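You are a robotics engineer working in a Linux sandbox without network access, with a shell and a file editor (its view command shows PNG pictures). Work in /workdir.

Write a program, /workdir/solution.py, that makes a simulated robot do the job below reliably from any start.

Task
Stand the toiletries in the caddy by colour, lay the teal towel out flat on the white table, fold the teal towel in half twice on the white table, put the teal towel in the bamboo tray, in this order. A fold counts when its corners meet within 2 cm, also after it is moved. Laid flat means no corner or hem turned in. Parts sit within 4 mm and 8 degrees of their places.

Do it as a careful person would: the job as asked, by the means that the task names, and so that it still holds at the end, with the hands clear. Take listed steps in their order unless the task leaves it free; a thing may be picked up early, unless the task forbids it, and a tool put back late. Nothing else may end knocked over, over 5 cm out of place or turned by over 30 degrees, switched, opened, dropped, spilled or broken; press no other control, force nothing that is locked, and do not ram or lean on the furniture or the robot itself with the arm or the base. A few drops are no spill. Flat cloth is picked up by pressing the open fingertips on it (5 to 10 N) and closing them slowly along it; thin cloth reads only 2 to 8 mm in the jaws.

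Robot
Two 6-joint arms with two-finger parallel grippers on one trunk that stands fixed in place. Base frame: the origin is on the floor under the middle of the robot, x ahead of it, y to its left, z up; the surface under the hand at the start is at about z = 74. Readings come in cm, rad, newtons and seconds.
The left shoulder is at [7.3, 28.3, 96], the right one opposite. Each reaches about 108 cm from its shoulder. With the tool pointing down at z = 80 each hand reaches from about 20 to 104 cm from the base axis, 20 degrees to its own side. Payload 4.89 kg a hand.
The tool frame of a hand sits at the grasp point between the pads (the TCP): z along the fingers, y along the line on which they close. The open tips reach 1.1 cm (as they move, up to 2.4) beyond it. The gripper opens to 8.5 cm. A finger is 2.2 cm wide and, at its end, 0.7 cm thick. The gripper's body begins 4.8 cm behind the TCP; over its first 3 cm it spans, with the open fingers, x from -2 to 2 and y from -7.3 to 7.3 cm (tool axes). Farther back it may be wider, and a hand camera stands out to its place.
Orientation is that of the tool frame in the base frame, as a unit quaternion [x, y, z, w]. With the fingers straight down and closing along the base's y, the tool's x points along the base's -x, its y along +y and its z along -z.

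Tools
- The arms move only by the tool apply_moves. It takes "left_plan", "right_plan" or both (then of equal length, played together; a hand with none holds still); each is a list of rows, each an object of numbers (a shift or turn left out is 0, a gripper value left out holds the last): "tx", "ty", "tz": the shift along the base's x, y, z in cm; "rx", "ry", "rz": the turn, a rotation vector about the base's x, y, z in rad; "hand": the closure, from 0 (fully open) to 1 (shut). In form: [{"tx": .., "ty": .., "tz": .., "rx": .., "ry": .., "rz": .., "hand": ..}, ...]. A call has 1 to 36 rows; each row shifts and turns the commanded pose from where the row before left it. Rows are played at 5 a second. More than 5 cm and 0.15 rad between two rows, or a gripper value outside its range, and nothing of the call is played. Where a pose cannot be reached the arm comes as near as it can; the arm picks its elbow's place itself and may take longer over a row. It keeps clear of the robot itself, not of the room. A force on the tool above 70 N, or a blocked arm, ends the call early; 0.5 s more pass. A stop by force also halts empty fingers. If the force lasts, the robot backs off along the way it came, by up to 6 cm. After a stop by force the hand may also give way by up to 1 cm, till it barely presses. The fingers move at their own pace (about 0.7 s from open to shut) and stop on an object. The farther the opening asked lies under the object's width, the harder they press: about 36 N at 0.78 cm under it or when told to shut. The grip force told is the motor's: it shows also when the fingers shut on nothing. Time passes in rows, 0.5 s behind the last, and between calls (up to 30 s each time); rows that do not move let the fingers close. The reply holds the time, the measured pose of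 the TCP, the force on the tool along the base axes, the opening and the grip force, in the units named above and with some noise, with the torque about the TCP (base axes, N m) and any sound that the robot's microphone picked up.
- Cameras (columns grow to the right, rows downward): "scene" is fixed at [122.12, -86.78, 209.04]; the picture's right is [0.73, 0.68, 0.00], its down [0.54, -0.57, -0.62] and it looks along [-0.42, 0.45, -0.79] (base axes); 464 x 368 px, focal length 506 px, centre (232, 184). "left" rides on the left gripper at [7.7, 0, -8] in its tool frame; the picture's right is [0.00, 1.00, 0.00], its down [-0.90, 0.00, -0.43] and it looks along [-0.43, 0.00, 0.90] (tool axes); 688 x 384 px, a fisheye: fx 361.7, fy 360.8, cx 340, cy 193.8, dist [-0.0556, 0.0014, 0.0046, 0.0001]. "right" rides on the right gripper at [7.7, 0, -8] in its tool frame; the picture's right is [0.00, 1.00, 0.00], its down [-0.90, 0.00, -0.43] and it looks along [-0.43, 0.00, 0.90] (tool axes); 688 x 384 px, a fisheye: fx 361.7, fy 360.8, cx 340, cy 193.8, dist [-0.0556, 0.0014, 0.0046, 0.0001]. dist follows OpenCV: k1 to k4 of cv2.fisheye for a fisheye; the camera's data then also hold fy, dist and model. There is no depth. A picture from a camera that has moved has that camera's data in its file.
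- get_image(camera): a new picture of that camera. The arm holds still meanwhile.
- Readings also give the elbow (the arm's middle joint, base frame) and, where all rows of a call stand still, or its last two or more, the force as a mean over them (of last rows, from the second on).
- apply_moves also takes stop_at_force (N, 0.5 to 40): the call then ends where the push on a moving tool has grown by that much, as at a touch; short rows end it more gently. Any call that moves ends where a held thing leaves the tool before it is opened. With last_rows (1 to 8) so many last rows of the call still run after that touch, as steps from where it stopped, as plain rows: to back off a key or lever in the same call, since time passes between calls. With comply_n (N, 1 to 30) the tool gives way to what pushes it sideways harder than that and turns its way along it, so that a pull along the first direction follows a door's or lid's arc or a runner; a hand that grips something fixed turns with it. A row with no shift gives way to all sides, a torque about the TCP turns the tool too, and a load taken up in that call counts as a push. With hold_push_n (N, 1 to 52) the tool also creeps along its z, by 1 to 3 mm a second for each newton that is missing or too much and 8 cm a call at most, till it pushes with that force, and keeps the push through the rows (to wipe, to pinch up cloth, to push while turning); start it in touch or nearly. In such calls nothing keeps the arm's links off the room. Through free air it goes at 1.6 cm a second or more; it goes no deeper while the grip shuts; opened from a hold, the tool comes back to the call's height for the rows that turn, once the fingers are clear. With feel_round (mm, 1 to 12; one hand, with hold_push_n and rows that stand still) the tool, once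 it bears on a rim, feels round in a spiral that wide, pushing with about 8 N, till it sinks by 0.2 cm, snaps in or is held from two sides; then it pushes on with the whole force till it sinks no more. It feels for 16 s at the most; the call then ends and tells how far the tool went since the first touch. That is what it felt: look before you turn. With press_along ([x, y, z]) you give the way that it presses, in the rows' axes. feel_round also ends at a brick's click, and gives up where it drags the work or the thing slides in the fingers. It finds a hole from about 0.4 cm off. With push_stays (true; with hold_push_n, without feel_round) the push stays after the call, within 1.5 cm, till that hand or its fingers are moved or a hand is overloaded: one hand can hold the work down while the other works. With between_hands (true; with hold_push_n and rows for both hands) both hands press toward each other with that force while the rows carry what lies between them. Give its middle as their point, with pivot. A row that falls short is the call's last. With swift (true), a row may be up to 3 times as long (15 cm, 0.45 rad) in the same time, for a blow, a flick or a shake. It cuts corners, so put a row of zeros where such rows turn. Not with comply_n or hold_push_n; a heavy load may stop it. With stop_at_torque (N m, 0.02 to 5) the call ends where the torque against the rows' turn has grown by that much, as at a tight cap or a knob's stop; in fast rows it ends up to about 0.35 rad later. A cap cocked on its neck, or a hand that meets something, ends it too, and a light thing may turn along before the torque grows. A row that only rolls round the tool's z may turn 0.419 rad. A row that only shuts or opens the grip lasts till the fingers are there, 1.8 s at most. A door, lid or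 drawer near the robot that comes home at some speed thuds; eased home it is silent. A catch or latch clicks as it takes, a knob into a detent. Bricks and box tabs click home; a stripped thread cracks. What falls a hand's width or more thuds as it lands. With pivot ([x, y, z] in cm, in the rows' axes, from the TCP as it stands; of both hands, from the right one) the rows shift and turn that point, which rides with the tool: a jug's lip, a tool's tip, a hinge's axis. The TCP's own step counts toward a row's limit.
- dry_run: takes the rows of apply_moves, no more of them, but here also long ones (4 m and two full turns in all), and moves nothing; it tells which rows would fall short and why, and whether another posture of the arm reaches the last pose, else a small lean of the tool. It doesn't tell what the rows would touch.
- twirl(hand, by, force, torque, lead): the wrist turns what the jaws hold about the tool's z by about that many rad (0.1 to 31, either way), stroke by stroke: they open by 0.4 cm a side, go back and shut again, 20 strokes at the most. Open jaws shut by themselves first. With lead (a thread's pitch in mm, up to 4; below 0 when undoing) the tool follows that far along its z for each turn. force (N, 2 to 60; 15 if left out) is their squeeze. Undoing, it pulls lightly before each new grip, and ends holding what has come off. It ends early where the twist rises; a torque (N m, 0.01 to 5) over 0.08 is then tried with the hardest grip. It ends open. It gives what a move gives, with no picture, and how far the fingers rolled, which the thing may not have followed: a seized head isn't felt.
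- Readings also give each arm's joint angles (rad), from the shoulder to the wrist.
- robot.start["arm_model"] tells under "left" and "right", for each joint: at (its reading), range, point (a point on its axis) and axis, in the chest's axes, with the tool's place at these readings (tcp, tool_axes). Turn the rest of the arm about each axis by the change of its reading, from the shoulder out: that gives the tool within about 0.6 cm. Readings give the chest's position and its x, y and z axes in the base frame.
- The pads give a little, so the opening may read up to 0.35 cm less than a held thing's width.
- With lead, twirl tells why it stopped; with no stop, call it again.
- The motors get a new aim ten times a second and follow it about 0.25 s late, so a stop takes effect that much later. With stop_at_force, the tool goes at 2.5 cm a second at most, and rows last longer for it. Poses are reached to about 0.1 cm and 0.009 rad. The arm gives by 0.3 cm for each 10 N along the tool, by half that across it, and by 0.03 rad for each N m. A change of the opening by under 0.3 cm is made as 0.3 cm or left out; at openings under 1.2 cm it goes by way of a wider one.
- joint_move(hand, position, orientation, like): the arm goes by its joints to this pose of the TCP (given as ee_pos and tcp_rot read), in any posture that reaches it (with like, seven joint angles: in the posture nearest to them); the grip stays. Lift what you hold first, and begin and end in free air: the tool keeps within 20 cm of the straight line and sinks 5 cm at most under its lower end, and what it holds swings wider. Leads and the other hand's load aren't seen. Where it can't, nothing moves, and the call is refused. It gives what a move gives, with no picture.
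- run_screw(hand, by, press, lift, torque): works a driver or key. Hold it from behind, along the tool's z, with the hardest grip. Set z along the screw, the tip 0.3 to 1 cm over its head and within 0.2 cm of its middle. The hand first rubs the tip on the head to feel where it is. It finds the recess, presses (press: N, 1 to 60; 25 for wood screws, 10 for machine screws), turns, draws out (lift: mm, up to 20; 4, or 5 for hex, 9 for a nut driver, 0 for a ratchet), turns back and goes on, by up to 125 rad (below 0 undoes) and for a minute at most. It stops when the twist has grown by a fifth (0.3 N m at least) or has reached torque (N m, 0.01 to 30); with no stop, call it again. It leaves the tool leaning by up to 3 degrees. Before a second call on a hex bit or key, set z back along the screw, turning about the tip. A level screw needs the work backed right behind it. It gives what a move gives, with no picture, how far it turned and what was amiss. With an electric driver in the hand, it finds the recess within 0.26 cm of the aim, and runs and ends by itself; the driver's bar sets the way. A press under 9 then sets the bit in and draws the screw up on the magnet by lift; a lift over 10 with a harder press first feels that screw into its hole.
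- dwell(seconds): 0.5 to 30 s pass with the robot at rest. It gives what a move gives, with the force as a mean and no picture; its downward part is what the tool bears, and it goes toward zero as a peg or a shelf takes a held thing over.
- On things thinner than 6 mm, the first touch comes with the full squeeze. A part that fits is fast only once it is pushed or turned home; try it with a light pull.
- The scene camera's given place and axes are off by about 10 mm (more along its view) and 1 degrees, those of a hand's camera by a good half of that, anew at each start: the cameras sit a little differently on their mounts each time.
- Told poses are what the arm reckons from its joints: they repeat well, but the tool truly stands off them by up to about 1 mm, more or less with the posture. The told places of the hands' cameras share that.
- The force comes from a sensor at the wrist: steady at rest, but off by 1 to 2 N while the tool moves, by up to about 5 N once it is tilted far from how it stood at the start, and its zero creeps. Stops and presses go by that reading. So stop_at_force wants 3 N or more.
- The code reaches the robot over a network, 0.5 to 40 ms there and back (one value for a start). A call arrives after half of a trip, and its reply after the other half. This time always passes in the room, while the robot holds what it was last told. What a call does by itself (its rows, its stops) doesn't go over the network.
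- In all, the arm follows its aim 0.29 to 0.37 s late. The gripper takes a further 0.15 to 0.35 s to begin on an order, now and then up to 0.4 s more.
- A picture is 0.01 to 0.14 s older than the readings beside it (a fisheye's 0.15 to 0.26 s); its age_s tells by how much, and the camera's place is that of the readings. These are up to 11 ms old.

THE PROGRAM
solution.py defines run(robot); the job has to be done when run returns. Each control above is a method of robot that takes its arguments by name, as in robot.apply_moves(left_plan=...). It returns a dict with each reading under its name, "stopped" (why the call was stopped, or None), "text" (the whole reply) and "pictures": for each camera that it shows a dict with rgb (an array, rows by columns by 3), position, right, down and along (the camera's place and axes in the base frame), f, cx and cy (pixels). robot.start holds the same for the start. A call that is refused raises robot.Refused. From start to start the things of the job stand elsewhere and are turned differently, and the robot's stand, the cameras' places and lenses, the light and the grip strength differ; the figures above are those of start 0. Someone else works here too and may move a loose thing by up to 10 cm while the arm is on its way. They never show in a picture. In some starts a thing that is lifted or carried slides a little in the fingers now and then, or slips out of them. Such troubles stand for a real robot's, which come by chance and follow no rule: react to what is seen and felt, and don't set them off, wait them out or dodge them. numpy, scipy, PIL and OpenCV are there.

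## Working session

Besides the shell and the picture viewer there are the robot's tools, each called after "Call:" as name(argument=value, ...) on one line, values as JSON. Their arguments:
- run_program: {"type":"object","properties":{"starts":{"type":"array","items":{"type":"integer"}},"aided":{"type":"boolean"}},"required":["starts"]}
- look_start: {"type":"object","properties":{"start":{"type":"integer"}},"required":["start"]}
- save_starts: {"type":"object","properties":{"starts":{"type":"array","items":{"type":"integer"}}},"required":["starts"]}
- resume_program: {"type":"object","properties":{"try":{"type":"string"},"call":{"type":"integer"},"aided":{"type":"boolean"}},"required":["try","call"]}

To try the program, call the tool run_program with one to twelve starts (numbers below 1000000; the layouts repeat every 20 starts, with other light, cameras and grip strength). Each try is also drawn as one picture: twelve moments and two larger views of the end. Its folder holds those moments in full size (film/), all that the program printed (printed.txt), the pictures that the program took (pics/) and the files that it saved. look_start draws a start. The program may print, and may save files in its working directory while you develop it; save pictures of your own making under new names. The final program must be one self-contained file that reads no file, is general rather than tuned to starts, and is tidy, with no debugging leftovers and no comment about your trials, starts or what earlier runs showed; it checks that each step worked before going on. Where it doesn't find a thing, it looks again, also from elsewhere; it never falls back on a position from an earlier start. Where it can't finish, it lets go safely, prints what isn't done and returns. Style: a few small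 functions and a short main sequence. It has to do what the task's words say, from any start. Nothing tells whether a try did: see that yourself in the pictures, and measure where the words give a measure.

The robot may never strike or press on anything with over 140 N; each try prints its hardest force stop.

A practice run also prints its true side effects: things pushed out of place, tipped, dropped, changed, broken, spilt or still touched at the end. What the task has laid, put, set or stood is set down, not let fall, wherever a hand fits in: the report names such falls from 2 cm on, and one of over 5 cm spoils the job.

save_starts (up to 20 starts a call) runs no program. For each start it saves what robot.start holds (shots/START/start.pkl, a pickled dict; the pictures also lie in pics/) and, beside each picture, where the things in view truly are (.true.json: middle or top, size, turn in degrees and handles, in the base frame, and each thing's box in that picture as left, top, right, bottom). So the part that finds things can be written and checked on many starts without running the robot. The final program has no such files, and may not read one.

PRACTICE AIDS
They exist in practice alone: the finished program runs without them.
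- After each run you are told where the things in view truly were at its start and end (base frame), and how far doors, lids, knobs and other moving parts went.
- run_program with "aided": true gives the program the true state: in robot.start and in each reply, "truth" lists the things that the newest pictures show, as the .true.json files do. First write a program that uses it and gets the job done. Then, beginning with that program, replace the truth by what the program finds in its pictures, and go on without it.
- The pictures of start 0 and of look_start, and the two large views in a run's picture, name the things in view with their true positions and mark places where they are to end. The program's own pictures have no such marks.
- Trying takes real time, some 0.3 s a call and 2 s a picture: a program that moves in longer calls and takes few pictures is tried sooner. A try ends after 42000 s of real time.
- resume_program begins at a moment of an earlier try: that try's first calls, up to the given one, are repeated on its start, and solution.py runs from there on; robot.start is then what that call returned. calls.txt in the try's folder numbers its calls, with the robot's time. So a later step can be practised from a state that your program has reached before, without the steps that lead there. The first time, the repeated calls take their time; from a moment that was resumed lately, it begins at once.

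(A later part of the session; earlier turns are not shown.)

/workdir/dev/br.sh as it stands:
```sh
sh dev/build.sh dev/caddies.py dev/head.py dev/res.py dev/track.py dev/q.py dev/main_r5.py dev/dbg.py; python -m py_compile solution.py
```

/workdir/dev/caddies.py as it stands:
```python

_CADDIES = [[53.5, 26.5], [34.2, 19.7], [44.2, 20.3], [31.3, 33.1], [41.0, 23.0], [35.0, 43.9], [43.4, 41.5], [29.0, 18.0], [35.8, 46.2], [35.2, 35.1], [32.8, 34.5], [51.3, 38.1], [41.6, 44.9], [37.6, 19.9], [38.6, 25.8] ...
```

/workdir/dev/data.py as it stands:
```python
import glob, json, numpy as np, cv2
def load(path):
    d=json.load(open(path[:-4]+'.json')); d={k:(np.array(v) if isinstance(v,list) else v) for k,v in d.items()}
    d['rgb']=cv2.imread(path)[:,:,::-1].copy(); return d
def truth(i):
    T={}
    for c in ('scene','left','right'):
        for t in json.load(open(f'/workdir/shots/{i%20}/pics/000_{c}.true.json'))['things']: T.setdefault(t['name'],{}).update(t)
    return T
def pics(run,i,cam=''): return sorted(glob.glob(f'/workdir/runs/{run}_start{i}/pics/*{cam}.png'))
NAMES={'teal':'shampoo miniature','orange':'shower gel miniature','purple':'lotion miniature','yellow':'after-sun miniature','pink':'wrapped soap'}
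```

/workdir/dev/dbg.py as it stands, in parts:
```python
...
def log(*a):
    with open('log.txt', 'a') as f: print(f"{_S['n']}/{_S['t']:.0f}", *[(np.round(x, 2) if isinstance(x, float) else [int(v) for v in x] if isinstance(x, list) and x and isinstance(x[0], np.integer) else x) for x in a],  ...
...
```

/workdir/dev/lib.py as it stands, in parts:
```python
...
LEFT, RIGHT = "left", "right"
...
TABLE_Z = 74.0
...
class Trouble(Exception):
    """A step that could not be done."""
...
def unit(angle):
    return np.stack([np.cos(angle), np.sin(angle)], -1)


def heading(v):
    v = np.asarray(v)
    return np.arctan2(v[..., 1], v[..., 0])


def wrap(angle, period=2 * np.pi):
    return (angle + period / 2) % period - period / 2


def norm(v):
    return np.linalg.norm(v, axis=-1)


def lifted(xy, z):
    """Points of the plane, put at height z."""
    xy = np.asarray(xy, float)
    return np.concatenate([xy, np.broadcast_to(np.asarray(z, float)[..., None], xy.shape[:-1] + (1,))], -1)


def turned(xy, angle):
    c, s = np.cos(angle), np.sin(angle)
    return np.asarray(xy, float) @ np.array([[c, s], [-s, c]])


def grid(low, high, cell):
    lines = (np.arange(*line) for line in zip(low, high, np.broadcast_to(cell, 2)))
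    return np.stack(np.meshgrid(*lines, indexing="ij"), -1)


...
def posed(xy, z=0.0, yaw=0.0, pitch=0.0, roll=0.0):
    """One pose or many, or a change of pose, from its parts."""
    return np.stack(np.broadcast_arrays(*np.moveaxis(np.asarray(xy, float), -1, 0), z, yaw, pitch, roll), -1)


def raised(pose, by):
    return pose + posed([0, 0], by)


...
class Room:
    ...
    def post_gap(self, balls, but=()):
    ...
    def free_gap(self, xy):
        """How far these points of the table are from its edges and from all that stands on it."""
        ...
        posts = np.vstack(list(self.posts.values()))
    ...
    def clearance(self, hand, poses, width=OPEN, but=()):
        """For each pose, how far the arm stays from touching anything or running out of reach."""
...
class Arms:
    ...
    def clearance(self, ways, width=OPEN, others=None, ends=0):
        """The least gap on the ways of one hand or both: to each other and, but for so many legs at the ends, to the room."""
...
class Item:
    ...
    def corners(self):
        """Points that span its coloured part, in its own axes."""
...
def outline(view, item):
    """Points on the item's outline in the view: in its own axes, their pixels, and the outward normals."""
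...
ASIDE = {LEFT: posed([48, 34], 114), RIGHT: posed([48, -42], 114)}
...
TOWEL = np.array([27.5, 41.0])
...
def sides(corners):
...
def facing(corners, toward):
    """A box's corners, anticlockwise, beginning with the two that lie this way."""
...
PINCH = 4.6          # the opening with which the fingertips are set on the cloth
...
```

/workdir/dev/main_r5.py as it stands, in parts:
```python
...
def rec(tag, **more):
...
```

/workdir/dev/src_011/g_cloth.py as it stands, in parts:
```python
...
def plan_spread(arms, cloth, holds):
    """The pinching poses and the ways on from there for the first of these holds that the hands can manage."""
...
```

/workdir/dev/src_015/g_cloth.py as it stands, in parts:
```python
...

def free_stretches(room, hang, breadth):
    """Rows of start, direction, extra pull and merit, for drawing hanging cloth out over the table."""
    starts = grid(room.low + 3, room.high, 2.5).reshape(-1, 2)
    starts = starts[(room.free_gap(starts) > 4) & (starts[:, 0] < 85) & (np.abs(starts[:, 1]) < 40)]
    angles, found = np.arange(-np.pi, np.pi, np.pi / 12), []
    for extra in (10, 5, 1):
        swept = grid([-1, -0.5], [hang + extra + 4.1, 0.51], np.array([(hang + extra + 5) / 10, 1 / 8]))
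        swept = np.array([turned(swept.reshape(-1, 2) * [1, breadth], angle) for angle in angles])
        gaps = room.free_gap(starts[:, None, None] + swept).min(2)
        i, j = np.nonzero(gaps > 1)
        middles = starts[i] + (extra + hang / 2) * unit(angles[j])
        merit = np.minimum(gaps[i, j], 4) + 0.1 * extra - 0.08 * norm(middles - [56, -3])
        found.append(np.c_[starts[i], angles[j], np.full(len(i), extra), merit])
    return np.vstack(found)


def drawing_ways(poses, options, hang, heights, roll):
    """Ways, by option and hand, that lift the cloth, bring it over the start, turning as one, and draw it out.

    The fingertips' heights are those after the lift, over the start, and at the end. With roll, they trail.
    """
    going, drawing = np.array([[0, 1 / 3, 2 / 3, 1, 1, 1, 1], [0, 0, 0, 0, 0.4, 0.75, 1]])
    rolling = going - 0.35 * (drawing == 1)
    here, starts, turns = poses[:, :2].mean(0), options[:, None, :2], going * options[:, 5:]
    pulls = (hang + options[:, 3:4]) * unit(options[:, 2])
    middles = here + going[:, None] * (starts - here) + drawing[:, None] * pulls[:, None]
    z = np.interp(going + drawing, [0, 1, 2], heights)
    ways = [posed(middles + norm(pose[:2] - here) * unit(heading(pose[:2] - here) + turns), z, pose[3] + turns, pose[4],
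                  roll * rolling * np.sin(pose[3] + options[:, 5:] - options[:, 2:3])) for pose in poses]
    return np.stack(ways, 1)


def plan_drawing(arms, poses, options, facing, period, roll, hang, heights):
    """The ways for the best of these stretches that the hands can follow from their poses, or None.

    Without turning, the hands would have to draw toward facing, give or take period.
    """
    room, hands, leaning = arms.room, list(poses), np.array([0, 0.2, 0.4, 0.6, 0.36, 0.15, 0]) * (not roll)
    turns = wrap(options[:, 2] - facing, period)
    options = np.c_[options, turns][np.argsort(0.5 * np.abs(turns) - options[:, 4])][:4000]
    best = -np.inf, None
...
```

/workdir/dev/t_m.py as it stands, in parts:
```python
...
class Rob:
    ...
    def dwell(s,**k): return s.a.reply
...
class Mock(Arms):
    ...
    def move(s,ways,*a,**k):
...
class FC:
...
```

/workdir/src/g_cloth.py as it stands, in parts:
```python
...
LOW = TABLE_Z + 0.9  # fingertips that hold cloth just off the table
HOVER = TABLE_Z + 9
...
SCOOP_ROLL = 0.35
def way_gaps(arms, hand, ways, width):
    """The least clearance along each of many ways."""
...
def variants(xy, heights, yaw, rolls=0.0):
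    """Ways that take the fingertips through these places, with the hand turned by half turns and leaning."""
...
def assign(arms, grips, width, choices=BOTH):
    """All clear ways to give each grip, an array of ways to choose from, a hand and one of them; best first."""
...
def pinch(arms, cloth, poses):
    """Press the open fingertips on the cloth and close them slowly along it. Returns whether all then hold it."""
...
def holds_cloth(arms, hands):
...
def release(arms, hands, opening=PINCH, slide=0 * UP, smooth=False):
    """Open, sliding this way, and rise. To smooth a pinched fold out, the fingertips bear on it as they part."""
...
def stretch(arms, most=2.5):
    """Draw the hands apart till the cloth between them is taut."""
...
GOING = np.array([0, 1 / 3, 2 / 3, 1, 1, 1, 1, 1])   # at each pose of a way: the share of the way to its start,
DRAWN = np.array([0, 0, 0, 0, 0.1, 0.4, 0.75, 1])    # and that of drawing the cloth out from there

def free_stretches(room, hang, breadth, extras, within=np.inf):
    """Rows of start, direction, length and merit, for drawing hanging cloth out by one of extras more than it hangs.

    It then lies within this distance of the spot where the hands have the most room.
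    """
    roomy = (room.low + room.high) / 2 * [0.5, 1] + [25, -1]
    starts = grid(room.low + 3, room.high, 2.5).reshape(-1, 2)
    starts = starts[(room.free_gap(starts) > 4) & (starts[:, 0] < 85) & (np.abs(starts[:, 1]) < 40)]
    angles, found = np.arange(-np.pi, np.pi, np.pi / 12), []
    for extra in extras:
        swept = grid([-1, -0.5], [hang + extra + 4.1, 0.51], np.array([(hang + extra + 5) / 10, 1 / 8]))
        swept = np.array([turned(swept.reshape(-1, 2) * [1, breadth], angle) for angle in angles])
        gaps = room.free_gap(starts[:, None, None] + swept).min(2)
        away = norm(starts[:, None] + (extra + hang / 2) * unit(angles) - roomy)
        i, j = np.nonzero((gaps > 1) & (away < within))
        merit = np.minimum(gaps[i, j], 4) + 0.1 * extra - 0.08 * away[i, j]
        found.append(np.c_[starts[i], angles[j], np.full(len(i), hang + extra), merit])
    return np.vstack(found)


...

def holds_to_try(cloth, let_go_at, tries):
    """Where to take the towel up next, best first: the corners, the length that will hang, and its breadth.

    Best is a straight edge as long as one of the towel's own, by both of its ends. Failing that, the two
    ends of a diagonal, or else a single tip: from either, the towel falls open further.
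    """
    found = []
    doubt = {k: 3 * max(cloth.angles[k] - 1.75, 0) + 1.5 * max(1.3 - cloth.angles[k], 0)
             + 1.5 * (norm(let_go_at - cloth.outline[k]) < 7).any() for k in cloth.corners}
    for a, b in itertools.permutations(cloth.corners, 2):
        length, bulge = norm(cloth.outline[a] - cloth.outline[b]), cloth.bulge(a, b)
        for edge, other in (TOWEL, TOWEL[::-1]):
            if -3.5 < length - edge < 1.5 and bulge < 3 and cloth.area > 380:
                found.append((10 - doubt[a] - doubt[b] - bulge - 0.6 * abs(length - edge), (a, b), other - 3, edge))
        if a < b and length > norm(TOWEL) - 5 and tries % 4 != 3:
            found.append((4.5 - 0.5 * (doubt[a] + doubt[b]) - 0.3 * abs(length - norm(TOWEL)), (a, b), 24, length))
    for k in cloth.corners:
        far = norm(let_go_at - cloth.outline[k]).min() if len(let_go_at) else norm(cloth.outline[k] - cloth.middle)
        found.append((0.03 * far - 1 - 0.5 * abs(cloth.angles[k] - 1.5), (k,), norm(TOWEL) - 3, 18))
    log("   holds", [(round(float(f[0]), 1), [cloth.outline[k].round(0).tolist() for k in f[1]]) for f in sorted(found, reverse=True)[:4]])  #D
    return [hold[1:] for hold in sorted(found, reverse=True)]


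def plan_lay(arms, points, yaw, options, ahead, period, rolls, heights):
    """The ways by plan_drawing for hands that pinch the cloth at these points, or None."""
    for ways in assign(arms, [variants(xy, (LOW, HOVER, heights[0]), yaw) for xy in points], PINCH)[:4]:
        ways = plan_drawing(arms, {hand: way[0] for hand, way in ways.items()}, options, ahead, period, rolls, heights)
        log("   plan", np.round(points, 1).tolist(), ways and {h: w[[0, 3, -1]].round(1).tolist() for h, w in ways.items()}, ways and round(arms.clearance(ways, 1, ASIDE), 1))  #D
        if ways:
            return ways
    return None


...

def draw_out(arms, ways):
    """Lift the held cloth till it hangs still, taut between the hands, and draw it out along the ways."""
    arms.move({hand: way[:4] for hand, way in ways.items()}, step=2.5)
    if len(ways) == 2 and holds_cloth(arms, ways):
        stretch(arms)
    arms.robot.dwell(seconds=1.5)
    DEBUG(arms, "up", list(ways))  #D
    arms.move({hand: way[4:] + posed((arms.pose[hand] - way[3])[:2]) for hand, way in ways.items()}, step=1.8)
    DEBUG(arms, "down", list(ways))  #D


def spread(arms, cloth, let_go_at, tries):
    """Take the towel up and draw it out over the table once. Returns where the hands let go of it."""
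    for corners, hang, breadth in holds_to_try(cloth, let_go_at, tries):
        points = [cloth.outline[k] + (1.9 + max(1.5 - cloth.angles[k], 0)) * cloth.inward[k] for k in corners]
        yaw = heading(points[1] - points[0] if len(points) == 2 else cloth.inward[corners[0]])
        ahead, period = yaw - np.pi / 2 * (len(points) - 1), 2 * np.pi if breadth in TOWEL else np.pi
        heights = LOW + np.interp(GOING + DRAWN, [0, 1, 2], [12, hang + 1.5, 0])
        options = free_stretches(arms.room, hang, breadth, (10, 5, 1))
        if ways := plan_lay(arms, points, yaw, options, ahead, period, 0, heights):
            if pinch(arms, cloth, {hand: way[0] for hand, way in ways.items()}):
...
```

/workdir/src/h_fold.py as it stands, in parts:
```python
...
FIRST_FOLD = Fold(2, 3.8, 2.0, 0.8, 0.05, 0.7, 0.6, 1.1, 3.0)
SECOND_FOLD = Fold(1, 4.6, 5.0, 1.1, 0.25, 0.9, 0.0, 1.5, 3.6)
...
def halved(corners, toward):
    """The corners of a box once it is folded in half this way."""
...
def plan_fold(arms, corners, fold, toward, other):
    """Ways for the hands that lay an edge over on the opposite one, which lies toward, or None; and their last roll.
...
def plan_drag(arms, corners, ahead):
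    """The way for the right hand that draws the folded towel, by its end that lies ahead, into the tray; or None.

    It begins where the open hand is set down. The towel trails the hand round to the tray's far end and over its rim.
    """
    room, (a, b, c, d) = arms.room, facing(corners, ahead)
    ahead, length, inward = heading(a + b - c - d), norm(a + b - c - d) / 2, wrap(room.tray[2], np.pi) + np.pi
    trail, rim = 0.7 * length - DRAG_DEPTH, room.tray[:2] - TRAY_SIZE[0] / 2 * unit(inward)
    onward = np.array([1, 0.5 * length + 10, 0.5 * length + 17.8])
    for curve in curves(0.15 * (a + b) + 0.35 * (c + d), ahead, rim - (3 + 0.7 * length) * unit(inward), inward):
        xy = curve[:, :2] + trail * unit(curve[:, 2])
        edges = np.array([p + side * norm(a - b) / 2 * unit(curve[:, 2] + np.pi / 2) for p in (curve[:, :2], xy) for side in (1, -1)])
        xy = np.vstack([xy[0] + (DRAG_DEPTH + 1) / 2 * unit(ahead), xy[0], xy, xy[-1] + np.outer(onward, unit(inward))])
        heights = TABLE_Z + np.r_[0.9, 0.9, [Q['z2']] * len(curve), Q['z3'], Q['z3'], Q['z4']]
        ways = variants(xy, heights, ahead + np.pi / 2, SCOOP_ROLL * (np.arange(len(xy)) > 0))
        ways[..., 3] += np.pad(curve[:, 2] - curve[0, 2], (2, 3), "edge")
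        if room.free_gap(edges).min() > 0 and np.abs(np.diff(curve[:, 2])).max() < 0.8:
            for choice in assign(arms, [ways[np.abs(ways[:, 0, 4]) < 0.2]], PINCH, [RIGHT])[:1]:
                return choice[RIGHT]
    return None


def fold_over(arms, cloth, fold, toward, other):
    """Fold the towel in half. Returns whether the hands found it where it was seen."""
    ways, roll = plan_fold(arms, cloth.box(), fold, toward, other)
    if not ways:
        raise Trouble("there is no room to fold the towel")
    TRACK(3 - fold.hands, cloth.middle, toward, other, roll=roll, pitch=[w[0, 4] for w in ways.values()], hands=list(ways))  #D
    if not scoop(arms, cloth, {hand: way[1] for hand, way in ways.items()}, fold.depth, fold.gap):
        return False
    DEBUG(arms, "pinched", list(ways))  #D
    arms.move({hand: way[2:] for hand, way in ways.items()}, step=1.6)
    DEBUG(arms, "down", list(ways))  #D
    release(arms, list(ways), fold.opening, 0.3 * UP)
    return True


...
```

View /workdir/runs/039_start38/film.png

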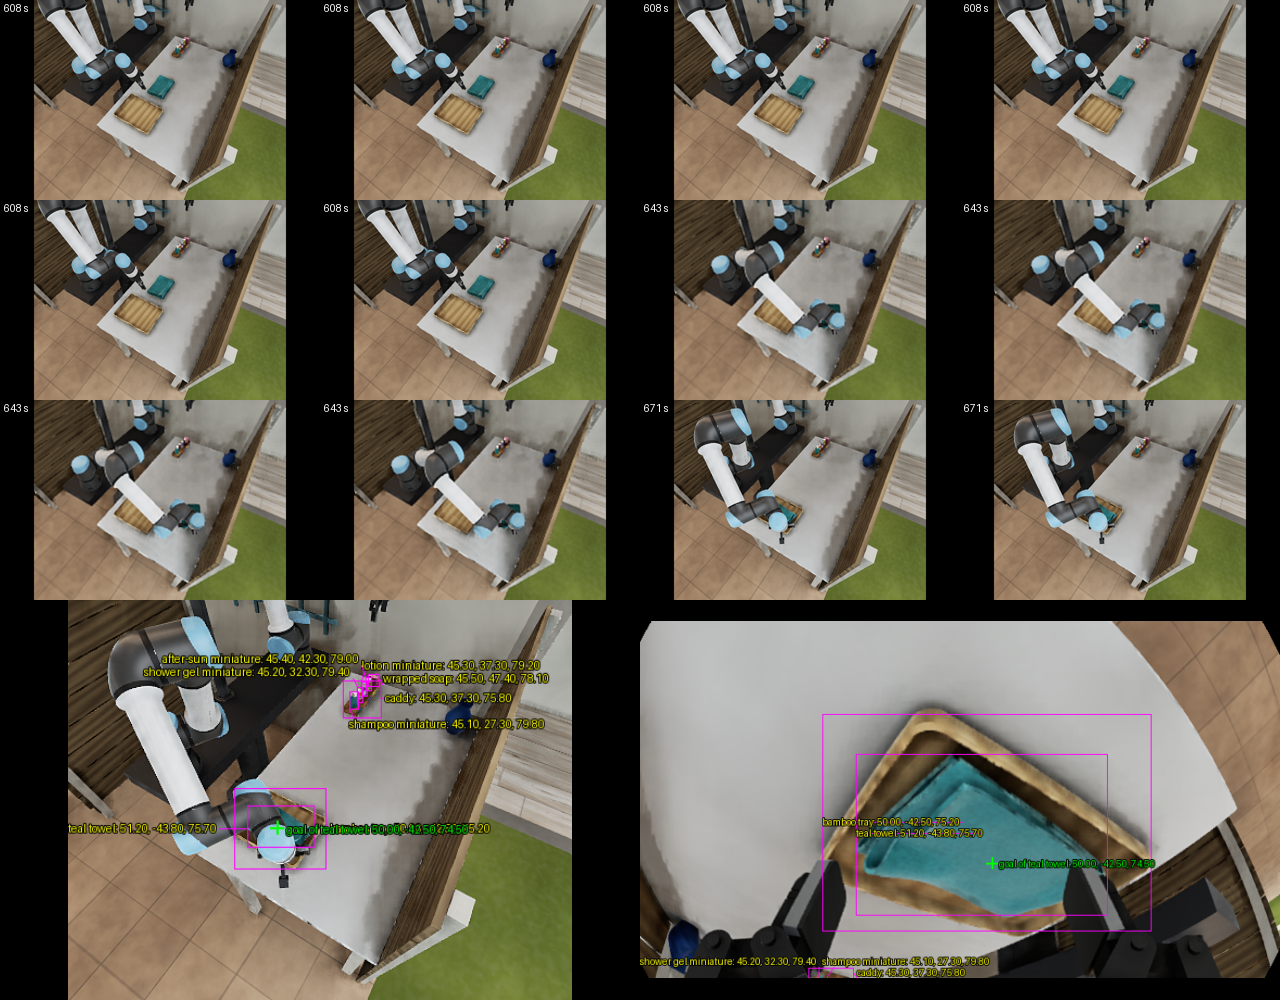

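```bash
cd /workdir; cat runs/039_start38/log.txt | cut -c1-250
```

```text
8/614    cloth 2 291 0.77
8/614 3before [[0.0, -0.0, 0.3], [0.6, 0.2, 0.9], [0.2, 0.5, 1.4], [-0.2, -0.8, 2.6]] 0.26 77.9 {'pitch': np.float64(-0.15), 'turn': np.float64(4.717509391976774)}
12/622    drift [([-0.0, -0.0], 13)]
14/628    stack 0.96 [-0.3 -0.8  3.6]
18/635 3pinched [[0.0, -0.0, 0.3], [0.6, 0.3, 0.9], [0.2, 0.5, 1.4], [-0.4, -0.7, 2.5]] 0.25 78.8 {'w': [1.04], 'g': [15.9], 'pose': [array([52.05, -5.48, 75.12,  3.14, -0.15,  0.35])]}
22/650 3runin [[0.0, -0.0, 0.3], [0.6, 0.3, 0.9], [0.0, 0.6, 1.4], [-0.7, -0.6, 2.4]] 0.24 79.4 {'w': [0.8], 'g': [21.8], 'pose': [array([ 70.5 , -42.47,  77.  ,  -1.57,  -0.15,   0.35])]}
25/656 3down [[0.0, -0.0, 0.8], [0.1, 0.3, 1.4], [-0.2, 0.7, 1.9], [-1.2, -0.2, 3.1]] 0.25 79.1 {'w': [0.8], 'g': [22.0], 'pose': [array([ 42.75, -42.54,  76.35,  -1.58,  -0.15,   0.35])]}
36/671 3done [[0.0, -0.0, 0.8], [0.1, 0.3, 1.4], [-0.2, 0.7, 1.9], [-1.2, -0.2, 3.0]] 0.26 78.5 
36/671 wall 203
```

```bash
cd /workdir; cat dev/an5.py | head -30; python - <<'E'
import glob, json, numpy as np
for run in ('015','031','033','035'):
  for f in sorted(glob.glob(f'runs/{run}_start*/rec.jsonl')):
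    for l in open(f):
        r=json.loads(l)
        if r['tag'] in('2done',):
            R=np.array(r['R']); d=np.linalg.norm(R[:,None,:2]-R[None,:,:2],axis=-1).max()
            if d<2.6: print(run, f.split('/')[1][4:], r['id'], r['tag'], 'x',R[1:,0].round(1),'y',R[1:,1].round(1),'z',R[:,2].round(1), round(d,1))
E
```

```text
import json,glob,sys,numpy as np,itertools
np.set_printoptions(precision=1,suppress=True,linewidth=220)
def load(run):
    D={}
    for f in glob.glob(f'/workdir/runs/{run}_start*/rec.jsonl'):
        s=int(f.split('start')[1].split('/')[0])
        for l in open(f):
            r=json.loads(l); r['R']=np.array(r['R']); r['s']=s; D.setdefault((r['id'],s),{'par':r['par'],'s':s})[r['tag']]=r
    return dict(sorted(D.items()))
def f(a): return ' '.join(f'{x:4.1f}' for x in np.ravel(a))
def worst(R,d=2): return max(np.linalg.norm((a-b)[:d]) for a,b in itertools.combinations(R,2))
015 start32 36 2done x [0.4 0.2 0. ] y [-1.  -0.2  0.4] z [0.6 0.3 1.7 2.1] 1.5
015 start33 61 2done x [2.2 2.4 1. ] y [-0.8 -0.4  0.9] z [0.3 0.3 0.6 1.1] 2.5
015 start38 54 2done x [1.4 2.2 0.6] y [-0.  -0.9  0.3] z [0.3 0.3 0.9 1.9] 2.4
031 start54 14 2done x [ 0.1  0.6 -1.4] y [ 0.7 -0.5 -1. ] z [0.3 0.7 2.4 2.8] 2.2
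031 start55 3 2done x [ 0.4  1.2 -0.4] y [ 0.5 -0.  -0.9] z [0.3 0.8 2.9 2.8] 1.8
031 start55 15 2done x [0.6 1.8 0.4] y [ 0.2 -0.7 -1.7] z [0.3 0.8 1.5 2.9] 1.9
031 start55 27 2done x [ 0.3  1.3 -0.5] y [ 1.2  0.5 -0.3] z [0.3 0.7 2.3 2.7] 1.9
031 start57 5 2done x [ 0.2  1.2 -0.4] y [ 0.8  0.5 -0.4] z [0.3 0.9 1.8 2.6] 1.8
031 start57 17 2done x [-0.3  0.7 -1.6] y [ 1.   0.  -0.4] z [0.4 1.  1.8 2.9] 2.4
031 start58 6 2done x [ 0.6  0.6 -0.7] y [ 0.6  0.8 -0.7] z [0.3 0.8 1.4 2.8] 1.9
031 start58 18 2done x [-0.1  1.5 -0.7] y [ 0.  -0.2 -0.6] z [0.3 0.9 1.7 2.6] 2.2
031 start58 42 2done x [-0.1  1.6 -0.5] y [ 1.   0.3 -0.3] z [0.3 0.9 1.5 3.1] 2.2
031 start58 54 2done x [ 1.   0.6 -0.5] y [-1.2 -1.6 -1.1] z [0.3 0.7 1.4 2.1] 1.7
031 start59 31 2done x [-0.3  1.4 -0.4] y [ 0.8 -0.3 -1. ] z [0.3 1.  1.9 2.7] 2.0
031 start59 55 2done x [-0.1  0.4 -1.5] y [-0.4  0.6  0.4] z [0.4 1.2 2.  2.5] 1.9
031 start60 20 2done x [0.6 2.2 1. ] y [ 0.2  0.  -1.4] z [0.3 1.  1.4 2. ] 2.2
031 start61 9 2done x [ 0.5  1.7 -0.5] y [-0.1 -0.5 -0.8] z [0.3 0.9 1.3 2. ] 2.2
031 start63 11 2done x [0.5 2.2 1. ] y [ 0.9  0.7 -1.3] z [0.3 0.8 1.3 2.6] 2.3
031 start63 35 2done x [-0.4  0.3 -1.6] y [0.9 1.2 0.6] z [0.3 0.5 0.8 2.5] 2.0
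033 start38  2done x [ 0.2  0.1 -0.6] y [-1.  -0.3 -0.5] z [0.4 0.9 1.3 2.6] 1.0
035 start38  2done x [ 0.6  0.2 -0.2] y [ 0.2  0.5 -0.8] z [0.3 0.9 1.4 2.6] 1.4
```

```bash
cd /workdir; cat dev/t_12.py; cat dev/t_16.py; cat dev/t_m.py; cat dev/t_15.py; cat dev/an8.py; cat dev/vw.py
```

```text
import sys,gzip,pickle,glob; sys.path.insert(0,'/workdir/dev')
from an5 import load,worst
from tc import *
run=sys.argv[1]; D=load(run); tiles=[]
def g(a,n=1): return ' '.join(f'{x:.{n}f}' for x in np.ravel(a))
for f in sys.argv[2]:
  for (i,s),d in sorted(D.items()):
    p=glob.glob(f'/workdir/runs/{run}_start*/v_{i}_{f}view{0 if f!="1" else 1}.pkz')
    if not p: continue
    k=pickle.load(gzip.open(p[0])); view=View(k['pic'],k['mount']); C=k['C']; r=d[f+'done']; box=np.array(r['box'])
    if f=='1': C=C[:2]
    j=norm(box-C[:,:2].mean(0)).argmin(); c=box[j]; ax=np.array([unit(heading(c-box[j-1])),unit(heading(c-box[j-3]))])
    if abs(ax[0]@unit(r['u']))<0.7: ax=ax[::-1]
    z=74+{'1':0.9,'2':2.2,'3':2.7}[f]
    t,s1,s0=top_corner(view,c,ax,z)
    print(f,i,'err',g(ax@(t-C[-1,:2])),'dz',g(C[-1,2]-z),'peak',g(s1,3),'noise',g(s0,3),'gap',g(norm(t-c)),'W',g(worst(C)))
import sys; sys.path.insert(0,'/workdir/dev')
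from t_m import *
a=Mock(18)
for c,h in (([52,-13.5],1.57),([52,8],-1.57),([66,8],-1.57),([66,-13],1.57),([50,0],0),([70,0],3.14)):
    t0=time.time(); w=plan_drag(a,FC(c,np.array([21.3,14.3]),h).r,h); print(c,h,round(time.time()-t0,2),None if w is None else w[[0,1,6,10,14,18,22,26,-1],:4].round(1).tolist())
import sys, time; sys.path.insert(0,'/workdir/dev')
from data import truth
src=open('/workdir/solution.py').read(); G={}; exec(src,G); globals().update({k:v for k,v in G.items() if not k.startswith('__')})
G['log']=lambda *a: V and print(*a); G['DEBUG']=lambda *a: None; V=0
class Rob:
    Refused=KeyError
    def __init__(s,a): s.a=a
    def dwell(s,**k): return s.a.reply
    def apply_moves(s,**k): assert all(len(v)<=36 for v in k.values()); return s.a.reply
    def dry_run(s,**k): return {'text':''}
class Mock(Arms):
    def __init__(s,i):
        T=truth(i); room=s.room=Room(); tb=s.tb=np.array(T['white table']['top'][:2]); room.low,room.high=tb-[34,59],tb+[34,59]
        set_caddy(room,np.r_[T['caddy']['centre'][:2],np.radians(T['caddy']['yaw'])]); room.posts['vase']=np.array([[*(tb+[25,45]),7,89.5]])
        room.tray=np.r_[tb+[-15,-37.5],0]; room.posts['tray']=tray_posts(room.tray)
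        for k in SIZES: remember(room,k,seat(room,k))
        s.pose={h:np.array(ASIDE[h],float) for h in BOTH}; s.robot=Rob(s); s.aim={h:(np.zeros(3),np.eye(3)) for h in BOTH}
        s.reply={'stopped':None,**{h+k:v for h in BOTH for k,v in (('_gripper_width',.6),('_force',[0,0,0]))}}
    def move(s,ways,*a,**k):
        for h in ways: s.pose[h]=np.array(ways[h][-1],float)
    def grip(s,*a,**k): pass
    def note(s,*a): [s.pose[h].__setitem__(2,85) for h in a[1]]
    def look(s,*a): pass
    def home(s): s.travel(WATCHING,width=OPEN); return s
class FC:
    def __init__(s,c,size,ang): s.r=np.array(c)+turned(np.array([[1,1],[-1,1],[-1,-1],[1,-1]])*size/2,ang)
    def rectangle(s): return s.r
    corners=range(4); inward=np.zeros((4,2))
    outline=property(lambda s: s.r)
    def drift(s,*a): return np.zeros(2),0
G['table_view']=lambda *a: None
G['find_tray']=lambda *a: None
import sys; sys.path.insert(0,'/workdir/dev')
from t_m import *
for k in map(int,sys.argv[1:]):
    a=Mock(k); print(k,a.tb,a.room.caddy.round(1)); t0=time.time()
    for deg in (0,25,50,70,90,110,130,155):
        cr=np.radians(deg); out=''
        for dy in (14,8,3,-2,-10):
            for x in range(48,79,6):
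                C=FC([x,a.tb[1]+dy],np.array([41.3,27.5]),cr).r
                if a.room.free_gap(np.linspace(C,np.roll(C,1,0),12)).min()<1: out+=' .  '; continue
                r=max(([plan_fold(a,C,FIRST_FOLD,f,s)[1],plan_fold(a,halved(C,f),SECOND_FOLD,s,f)[1],0.8*bool(plan_lifts(a,halved(halved(C,f),s),f,s))] for f in (cr+np.pi/2,cr-np.pi/2) for s in (cr,cr+np.pi)),key=lambda r:(min(r),sum(r)))
                out+=''.join({0:'x',.5:'5',.65:'6',.8:'O'}[v] for v in r)+' '
            out+='|'
        print(f'  {deg:4d}',out)
import sys; sys.path.insert(0,'/workdir/dev')
from an5 import *
D=load(sys.argv[1]); what=sys.argv[2]
def g(a): return ' '.join(f'{x:.1f}' for x in np.ravel(a))
def b1(r): R=r['R']; return g((R[1]-R[0])[:2])+'|'+g((R[3]-R[2])[:2])
def b2(r): R=r['R']; return g(R[1:,0])+'|'+g(R[1:,1])
L=[]
for (i,s),d in D.items():
    P=d['par']; k=lambda *a: [P[x] for x in a]
    if what=='1' and '1down' in d: L.append((k('shift1','pre'),i,'ex',d['1before']['extra'],'w',g(d['1up']['w']),b1(d['1down']),'END',b1(d['1done'])))
    if what=='2' and '2down' in d:
        b=d['2before']['R']; pre=g([b[1,0]-b[0,0],b[1,1]-b[0,1],b[2,1]-b[3,1]])
        L.append((k('d2','gap2','shift2','inset2','open2'),i,d['2before']['roll'],'g',g(d['2pinched']['g']),'pre',pre,'END',b2(d['2done']),'z',g(d['2done']['R'][2:,2]),'W',g(worst(d['2done']['R'])),*(['PAT',b2(d['2pat'])] if '2pat' in d else [])))
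    if what=='3' and '3done' in d: L.append((k('d3','aside','gap3','roll3'),i,*(['w',g(d['3pinched']['w']),g(d['3down']['w'])] if '3down' in d else []),b2(d['3before']),'END',b2(d['3done']),'z',g(d['3done']['R'][:,2]),'W',g([worst(d['3before']['R']),worst(d['3done']['R'])])))
for l in sorted(L): print(*l)
if what=='1': print([d['0done']['tries'] for d in D.values() if '0done' in d])
import sys,gzip,pickle,glob,numpy as np,cv2
sys.path.insert(0,'/workdir/dev')
import lib
run=sys.argv[1]; out=[]
for a in sys.argv[2:]:
    if a.isdigit(): run=a; continue
    p=glob.glob(f'/workdir/runs/{run}_start*/v_{a}.pkz')[0]; d=pickle.load(gzip.open(p)); v=lib.View(d['pic'],d['mount'])
    im=np.ascontiguousarray(d['pic']['rgb'][...,::-1])
    for k,c in enumerate(v.project(d['C'])): cv2.circle(im,tuple(int(x) for x in c),3,[(0,0,255),(0,200,255),(0,255,0),(255,0,255)][k],1)
    cv2.putText(im,a,(50,20),0,.6,(0,0,255),2); out.append(im)
while len(out)%2: out.append(out[0]*0)
cv2.imwrite('/workdir/dev/m.png',np.vstack([np.hstack(out[i:i+2]) for i in range(0,len(out),2)]))
```

```bash
cd /workdir; cp -r src dev/src_039; python - <<'E'
import re
p='src/h_fold.py'; s=open(p).read()
i=s.index('def fold_over(')
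s=s[:i]+'''def plan_folds(arms, corners):
    """The directions of the two folds, across the short side first, that leave the hands the most room; or None."""
    long, best = heading(np.diff(corners, axis=0)[sides(corners)[:2].argmax()]), (0, None)
    for first, second in itertools.product((long + np.pi / 2, long - np.pi / 2), (long, long + np.pi)):
        half = halved(corners, first)
        ease = plan_fold(arms, corners, FIRST_FOLD, first, second)[1] * plan_fold(arms, half, SECOND_FOLD, second, first)[1]
        way = plan_drag(arms, halved(half, second), second + np.pi) if ease > best[0] else None
        if way is not None:
            best = max(best, (ease - 0.02 * np.abs(np.diff(way[:, 3])).sum(), (first, second)), key=lambda plan: plan[0])
    return best[1]


'''+s[i:]
open(p,'w').write(s)
E
sh dev/br.sh; cat > dev/t_15.py <<'E'
import sys; sys.path.insert(0,'/workdir/dev')
from t_m import *
for k in map(int,sys.argv[1:]):
    a=Mock(k); print(k,a.tb,a.room.caddy.round(1),'roomy',(a.room.low + a.room.high) / 2 * [0.5, 1] + [25, -1]); t0=time.time(); n=0
    for deg in (0,30,60,90,120,150):
        cr=np.radians(deg); out=''
        for dy in (12,4,-4,-10):
            for x in range(48,79,6):
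                C=FC([x,a.tb[1]+dy],np.array([41.3,27.5]),cr).r
                if a.room.free_gap(np.linspace(C,np.roll(C,1,0),12)).min()<1: out+='.'; continue
                n+=1
                if plan_folds(a,C): out+='O'; continue
                r=[(plan_fold(a,C,FIRST_FOLD,f,s)[1],plan_fold(a,halved(C,f),SECOND_FOLD,s,f)[1]) for f in (cr+np.pi/2,cr-np.pi/2) for s in (cr,cr+np.pi)]
                out+='3' if max(map(min,r)) else '2' if max(v[0] for v in r) else '1'
            out+='|'
        print(f'  {deg:4d}',out)
    print((time.time()-t0)/n)
E
(python dev/t_15.py 18 0 > dev/o1.txt & python dev/t_15.py 7 2 > dev/o2.txt; wait); cat dev/o1.txt dev/o2.txt
```

```text
18 [65. -5.] [45.3 37.3  1.6] roomy [57.5 -6. ]
     0 .OO22.|.OOO1.|.OOO2.|.OOO2.|
    30 ..OO1.|..OO1.|......|......|
    60 ..OOO.|..OO1.|....1.|......|
    90 ...OOO|OOOOOO|OOOOOO|......|
   120 ...O1.|..OOO.|....O.|....O.|
   150 ...11.|..OO1.|..OOO.|...OO.|
1.2495674500699903
0 [ 70. -10.] [53.5 26.5 -1.5] roomy [ 60. -11.]
     0 ......|..OO11|..OOO1|..OO21|
    30 ...O11|...111|......|......|
    60 ....O1|...O11|.....1|......|
    90 .....O|.....O|.OOOOO|......|
   120 ......|...OO1|.....1|.....1|
   150 .....1|....11|...3O1|....31|
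1.2574407783421604
7 [55. -5.] [29.  18.  -1.4] roomy [52.5 -6. ]
     0 ..31..|..31..|..31..|3331..|
    30 ......|.33...|......|......|
    60 .33...|333...|..3...|......|
    90 .3331.|.3331.|.3331.|....1.|
   120 ..3...|..3...|..3...|......|
   150 ..3...|..3...|.33...|..3...|
2.9687088636251597
2 [65. -5.] [44.2 20.3  1.7] roomy [57.5 -6. ]
     0 ....2.|....1.|.OOO2.|.OOO2.|
    30 ......|...O1.|......|......|
    60 ...OO.|...O1.|....1.|......|
    90 ...OOO|...OOO|...1OO|......|
   120 ....1.|......|....O.|....O.|
   150 ......|....1.|...OO.|...OO.|
1.3073139681535608
```

```bash
cd /workdir; cat > dev/t_17.py <<'E'
import sys; sys.path.insert(0,'/workdir/dev')
from t_m import *
print([tuple(Mock(k).tb) for k in range(20)])
for k in range(20):
    a=Mock(k)
    if a.tb[0]>60: continue
    print(k,a.tb)
    for yaw in (-np.pi/2,np.pi/2):
        print('  ',round(yaw,1),' | '.join(' '.join(f"{a.room.clearance(RIGHT,[posed(a.room.tray[:2]-[7.8,0],76.2,yaw,pitch,roll*np.sign(-yaw))],PINCH)[0]:.0f}" for pitch in (-.3,-.15,0,.15,.3)) for roll in (.35,.15,0,-.15)))
E
python dev/t_17.py | sed 's/np.float64//g'
```

```text
[((70.0), (-10.0)), ((55.0), (-10.0)), ((65.0), (-5.0)), ((55.0), (-5.0)), ((65.0), (-10.0)), ((60.0), (0.0)), ((60.0), (0.0)), ((55.0), (-5.0)), ((60.0), (0.0)), ((60.0), (-10.0)), ((55.0), (0.0)), ((65.0), (-5.0)), ((65.0), (0.0)), ((60.0), (-10.0)), ((65.0), (-5.0)), ((60.0), (0.0)), ((65.0), (5.0)), ((60.0), (0.0)), ((65.0), (-5.0)), ((60.0), (-10.0))]
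1 [ 55. -10.]
   -1.6 -11 -12 -10 -7 -4 | -5 -5 -4 -2 1 | -1 -0 1 2 3 | 3 3 3 3 3
   1.6 -4 -7 -10 -12 -11 | 1 -2 -4 -5 -5 | 3 2 1 -0 -1 | 3 3 3 3 3
3 [55. -5.]
   -1.6 -10 -12 -11 -9 -7 | -4 -5 -5 -4 -2 | 1 0 0 1 2 | 3 3 3 3 3
   1.6 -7 -9 -11 -12 -10 | -2 -4 -5 -5 -4 | 2 1 0 0 1 | 3 3 3 3 3
5 [60.  0.]
   -1.6 -1 -4 -5 -6 -5 | 2 2 1 1 1 | 3 3 3 3 3 | 3 3 3 3 3
   1.6 -5 -6 -5 -4 -1 | 1 1 1 2 2 | 3 3 3 3 3 | 3 3 3 3 3
6 [60.  0.]
   -1.6 -1 -4 -5 -6 -5 | 2 2 1 1 1 | 3 3 3 3 3 | 3 3 3 3 3
   1.6 -5 -6 -5 -4 -1 | 1 1 1 2 2 | 3 3 3 3 3 | 3 3 3 3 3
7 [55. -5.]
   -1.6 -10 -12 -11 -9 -7 | -4 -5 -5 -4 -2 | 1 0 0 1 2 | 3 3 3 3 3
   1.6 -7 -9 -11 -12 -10 | -2 -4 -5 -5 -4 | 2 1 0 0 1 | 3 3 3 3 3
8 [60.  0.]
   -1.6 -1 -4 -5 -6 -5 | 2 2 1 1 1 | 3 3 3 3 3 | 3 3 3 3 3
   1.6 -5 -6 -5 -4 -1 | 1 1 1 2 2 | 3 3 3 3 3 | 3 3 3 3 3
9 [ 60. -10.]
   -1.6 -5 -5 -5 -3 -0 | 1 1 1 2 2 | 3 3 3 3 3 | 3 3 3 3 3
   1.6 -0 -3 -5 -5 -5 | 2 2 1 1 1 | 3 3 3 3 3 | 3 3 3 3 3
10 [55.  0.]
   -1.6 -7 -9 -11 -10 -9 | -2 -3 -4 -4 -3 | 3 1 1 0 1 | 3 3 3 3 3
   1.6 -9 -10 -11 -9 -7 | -3 -4 -4 -3 -2 | 1 0 1 1 3 | 3 3 3 3 3
13 [ 60. -10.]
   -1.6 -5 -5 -5 -3 -0 | 1 1 1 2 2 | 3 3 3 3 3 | 3 3 3 3 3
   1.6 -0 -3 -5 -5 -5 | 2 2 1 1 1 | 3 3 3 3 3 | 3 3 3 3 3
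15 [60.  0.]
   -1.6 -1 -4 -5 -6 -5 | 2 2 1 1 1 | 3 3 3 3 3 | 3 3 3 3 3
   1.6 -5 -6 -5 -4 -1 | 1 1 1 2 2 | 3 3 3 3 3 | 3 3 3 3 3
17 [60.  0.]
   -1.6 -1 -4 -5 -6 -5 | 2 2 1 1 1 | 3 3 3 3 3 | 3 3 3 3 3
   1.6 -5 -6 -5 -4 -1 | 1 1 1 2 2 | 3 3 3 3 3 | 3 3 3 3 3
19 [ 60. -10.]
   -1.6 -5 -5 -5 -3 -0 | 1 1 1 2 2 | 3 3 3 3 3 | 3 3 3 3 3
   1.6 -0 -3 -5 -5 -5 | 2 2 1 1 1 | 3 3 3 3 3 | 3 3 3 3 3
```

```bash
cd /workdir; python - <<'E'
p='src/g_cloth.py'; s=open(p).read()
i=s.index('def free_stretches('); j=s.index('def holds_to_try(')
s=s[:i]+'''def free_stretches(room, hang, breadth):
    """Rows of start, direction, length and merit for drawing out cloth that hangs so long and so broad.

    Best is a long stretch, square to the table, that leaves the cloth where the hands have the most room.
    """
    roomy = (room.low + room.high) / 2 * [0.5, 1] + [25, -1]
    starts = grid(room.low + 3, room.high, 2.5).reshape(-1, 2)
    starts = starts[(room.free_gap(starts) > 4) & (starts[:, 0] < 85) & (np.abs(starts[:, 1]) < 40)]
    angles, found = np.arange(-np.pi, np.pi, np.pi / 12), []
    for extra in (10, 5, 1):
        swept = grid([-1, -0.5], [hang + extra + 4.1, 0.51], np.array([(hang + extra + 5) / 10, 1 / 8]))
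        swept = np.array([turned(swept.reshape(-1, 2) * [1, breadth], angle) for angle in angles])
        gaps = room.free_gap(starts[:, None, None] + swept).min(2)
        away = norm(starts[:, None] + (extra + hang / 2) * unit(angles) - roomy)
        merit = np.minimum(gaps, 4) + 0.1 * extra - 0.12 * away + 0.6 * np.cos(4 * angles) * (breadth in TOWEL)
        i, j = np.nonzero(gaps > 1)
        found.append(np.c_[starts[i], angles[j], np.full(len(i), hang + extra), merit[i, j]])
    return np.vstack(found)


def drawing_ways(poses, options, heights):
    """Ways, by option and hand, that lift the cloth, bring it over the start, turning as one, and draw it out."""
    here, starts, turns = poses[:, :2].mean(0), options[:, None, :2], GOING * options[:, 5:]
    pulls = options[:, 3:4] * unit(options[:, 2])
    middles = here + GOING[:, None] * (starts - here) + DRAWN[:, None] * pulls[:, None]
    return np.stack([posed(middles + norm(pose[:2] - here) * unit(heading(pose[:2] - here) + turns),
                           heights, pose[3] + turns, pose[4]) for pose in poses], 1)


def plan_drawing(arms, poses, options, ahead, period, heights):
    """The ways for the best of these stretches that the hands can follow from their poses, or None.

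    Without turning, the hands would have to draw toward ahead, give or take period.
    """
    room, hands = arms.room, list(poses)
    turns = wrap(options[:, 2] - ahead, period)
    options = np.c_[options, turns][np.argsort(0.5 * np.abs(turns) - options[:, 4])][:4000]
    best = -np.inf, None
    for first in range(0, len(options), 100):
        ways = drawing_ways(np.array(list(poses.values())), options[first:first + 100], heights)
        under = np.linspace(ways[:, 0, 1:3, :2], ways[:, -1, 1:3, :2], 5, axis=1).reshape(len(ways), 10, 2)
        clear = room.post_gap(lifted(lifted(under, TABLE_Z + 7), 3)) > 1
        for k, hand in enumerate(hands):
            leans = np.array([ways[:, k] + posed([0, 0], pitch=lean * (GOING - DRAWN)) for lean in (0, 0.6, -0.6)])
            gaps = np.minimum(way_gaps(arms, hand, np.concatenate(leans), 1).reshape(3, -1), [[2], [1.9], [1.9]])
            ways[:, k] = leans[gaps.argmax(0), np.arange(len(ways))]
            clear &= gaps.max(0) > 1
        for way in ways[clear][:8]:
            gap = arms.clearance(dict(zip(hands, np.hstack([way, raised(way[:, -1:], 9)]))), 1, ASIDE)
            best = max(best, (gap - first / 500, dict(zip(hands, way))), key=lambda plan: plan[0]) if gap > 0.3 else best
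            if best[0] > 0.9 - first / 250:
                return best[1]
    return best[1]


'''+s[j:]
i=s.index('def plan_lay('); j=s.index('def draw_out(')
s=s[:i]+'''def plan_spread(arms, cloth, corners, hang, breadth):
    """Ways for hands that pinch the cloth at these corners and draw it out, or None."""
    points = [cloth.outline[k] + (1.9 + max(1.5 - cloth.angles[k], 0)) * cloth.inward[k] for k in corners]
    yaw = heading(points[1] - points[0] if len(points) == 2 else cloth.inward[corners[0]])
    ahead, period = yaw - np.pi / 2 * (len(points) - 1), 2 * np.pi if breadth in TOWEL else np.pi
    heights = LOW + np.interp(GOING + DRAWN, [0, 1, 2], [12, hang + 1.5, 0])
    options = free_stretches(arms.room, hang, breadth)
    for ways in assign(arms, [variants(xy, (LOW, HOVER, heights[0]), yaw) for xy in points], PINCH)[:4]:
        ways = plan_drawing(arms, {hand: way[0] for hand, way in ways.items()}, options, ahead, period, heights)
        log("   plan", np.round(points, 1).tolist(), ways and {h: w[[0, 3, -1]].round(1).tolist() for h, w in ways.items()}, ways and round(arms.clearance(ways, 1, ASIDE), 1))  #D
        if ways:
            return ways
    return None


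'''+s[j:]
i=s.index('def draw_out(')
s=s[:i]+'''def draw_out(arms, ways):
    """Lift the held cloth till it hangs still, taut between the hands, draw it out along the ways and let go."""
    arms.move({hand: way[:4] for hand, way in ways.items()}, step=2.5)
    if len(ways) == 2 and holds_cloth(arms, ways):
        stretch(arms)
    arms.robot.dwell(seconds=1.5)
    arms.move({hand: way[4:] + posed((arms.pose[hand] - way[3])[:2]) for hand, way in ways.items()}, step=1.8)
    toward = heading(sum(way[-1] - way[3] for way in ways.values()))
    release(arms, list(ways), PINCH, lifted(0.6 * unit(toward), 0), smooth=True)


def spread(arms, cloth, let_go_at, tries):
    """Take the towel up and draw it out over the table once. Returns where the hands let go of it."""
    for hold in holds_to_try(cloth, let_go_at, tries):
        if ways := plan_spread(arms, cloth, *hold):
            if pinch(arms, cloth, {hand: way[0] for hand, way in ways.items()}):
                draw_out(arms, ways)
            return np.array([arms.pose[hand][:2] for hand in ways])
    raise Trouble("there is no way to take the towel up")
'''
open(p,'w').write(s)
p='src/h_fold.py'; s=open(p).read()
s=s.replace("""        ways = variants(xy, heights, ahead + np.pi / 2, SCOOP_ROLL * (np.arange(len(xy)) > 0))
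""","""        ways = variants(xy, heights, ahead + np.pi / 2, np.r_[0, [SCOOP_ROLL] * (len(xy) - 3), 0.1, -0.15])
""")
open(p,'w').write(s)
E
sh dev/br.sh; cat > dev/t_18.py <<'E'
import sys; sys.path.insert(0,'/workdir/dev')
from t_m import *
class F2:
    def __init__(s,C):
        s.outline=C=facing(C,0); s.angles=np.full(4,1.57); s.inward=unit(heading(np.roll(C,-1,0)-C)+np.pi/4)
for k in map(int,sys.argv[1:]):
    a=Mock(k); rng=np.random.default_rng(k); out=[]
    while len(out)<6:
        C=FC([rng.uniform(45,75),a.tb[1]+rng.uniform(-15,15)],np.array([41.3,27.5]),rng.uniform(0,3.14)).r
        if a.room.free_gap(np.linspace(C,np.roll(C,1,0),12)).min()<1: continue
        c=F2(C); ways=None
        for e in rng.permutation(4):
            L=norm(c.outline[e]-c.outline[(e+1)%4]); edge,other=(TOWEL,TOWEL[::-1])[int(L>35)]
            ways=plan_spread(a,c,(e,(e+1)%4),other-3,edge)
            if ways: break
        if not ways: out.append('none'); continue
        tw=heading(sum(w[-1]-w[3] for w in ways.values())); mid=np.mean([w[-1,:2] for w in ways.values()],0)+(1.3-other/2)*unit(tw)
        R=FC(mid,np.array([other,edge]),tw).r
        out.append(f"{'O' if plan_folds(a,R) else 'FAIL'}({mid[0]:.0f},{mid[1]-a.tb[1]:.0f},{np.degrees(tw+np.pi/2*(edge>35))%180:.0f}{'L' if edge>35 else 'S'})")
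    print(k,*out)
E
(python dev/t_18.py 0 1 2 3 4 5 6 7 8 9 > dev/o1.txt & python dev/t_18.py 10 11 12 13 14 15 16 17 18 19 > dev/o2.txt; wait); cat dev/o1.txt dev/o2.txt
```

```text
0 O(61,-1,0S) O(59,-1,90L) O(59,-1,90L) O(61,-1,0S) O(64,-1,90L) O(62,-1,0S)
1 O(51,-2,15S) O(58,0,165L) O(50,-1,0S) O(50,-1,0S) O(54,-2,0L) O(55,-6,0S)
2 O(71,-1,90L) O(59,-6,0S) O(57,-7,0L) O(59,-6,0S) O(56,-8,0L) O(59,-6,0S)
3 O(52,-1,90L) O(52,-1,90L) O(52,-1,90L) O(51,1,0L) O(51,1,0L) O(52,-1,90L)
4 O(56,-3,0L) O(58,-1,0S) O(56,-0,0L) O(63,-0,75L) O(56,-0,0L) O(63,1,75L)
5 O(54,-1,0S) O(54,-1,0L) O(54,-1,0L) O(52,-2,0L) O(57,0,15L) O(54,-1,90L)
6 O(55,-1,0S) O(55,-1,0S) O(55,-1,0S) O(54,1,0L) O(56,-1,90L) O(55,-1,0S)
7 O(56,-5,165L) O(59,1,0L) O(54,6,90S) O(53,-0,75L) O(53,-0,75L) O(53,-0,75L)
8 O(54,-1,90L) O(55,-1,0S) O(54,-1,90L) O(55,-1,0S) O(54,-1,90L) O(54,-1,90L)
9 O(54,-1,90L) O(55,-1,0S) O(54,-1,90L) O(52,4,0L) O(54,2,0L) O(55,-1,0S)
10 O(51,1,0L) O(55,-1,0S) O(57,-1,90L) O(55,-1,0S) O(57,-1,90L) O(50,-1,0S)
11 O(57,-1,90L) O(56,1,0L) O(58,-1,0S) O(58,-1,0S) O(60,-1,0S) O(58,-1,0S)
12 O(57,-1,0L) O(60,-1,0S) O(57,-1,0L) O(57,-1,90L) O(58,-1,0S) O(58,-1,0S)
13 O(62,-1,90L) O(62,-1,90L) O(62,4,90L) O(60,-1,90L) O(62,-1,90L) O(62,-1,90L)
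14 O(62,-1,90L) O(61,-2,165L) O(57,-1,0S) O(65,1,75L) O(62,-1,90L) O(58,-1,0S)
15 O(58,-9,0S) O(58,-0,75L) O(58,-9,0S) O(59,-1,90L) O(58,-0,75L) O(58,-9,0S)
16 O(58,-1,0S) O(58,-1,0S) O(58,-1,0S) O(58,-1,0S) O(58,-1,0S) O(58,-1,0S)
17 O(58,-0,75L) O(55,-6,0S) O(58,-0,75L) O(58,-0,75L) O(58,-0,75L) O(55,-6,0S)
18 O(57,-1,90L) O(58,-1,0S) O(57,-1,0L) O(57,-1,90L) O(56,-1,90S) O(58,-1,0S)
19 O(60,-3,0S) O(53,-4,0S) O(55,1,15S) O(62,-1,90L) O(55,-4,0S) O(62,-1,90L)
```

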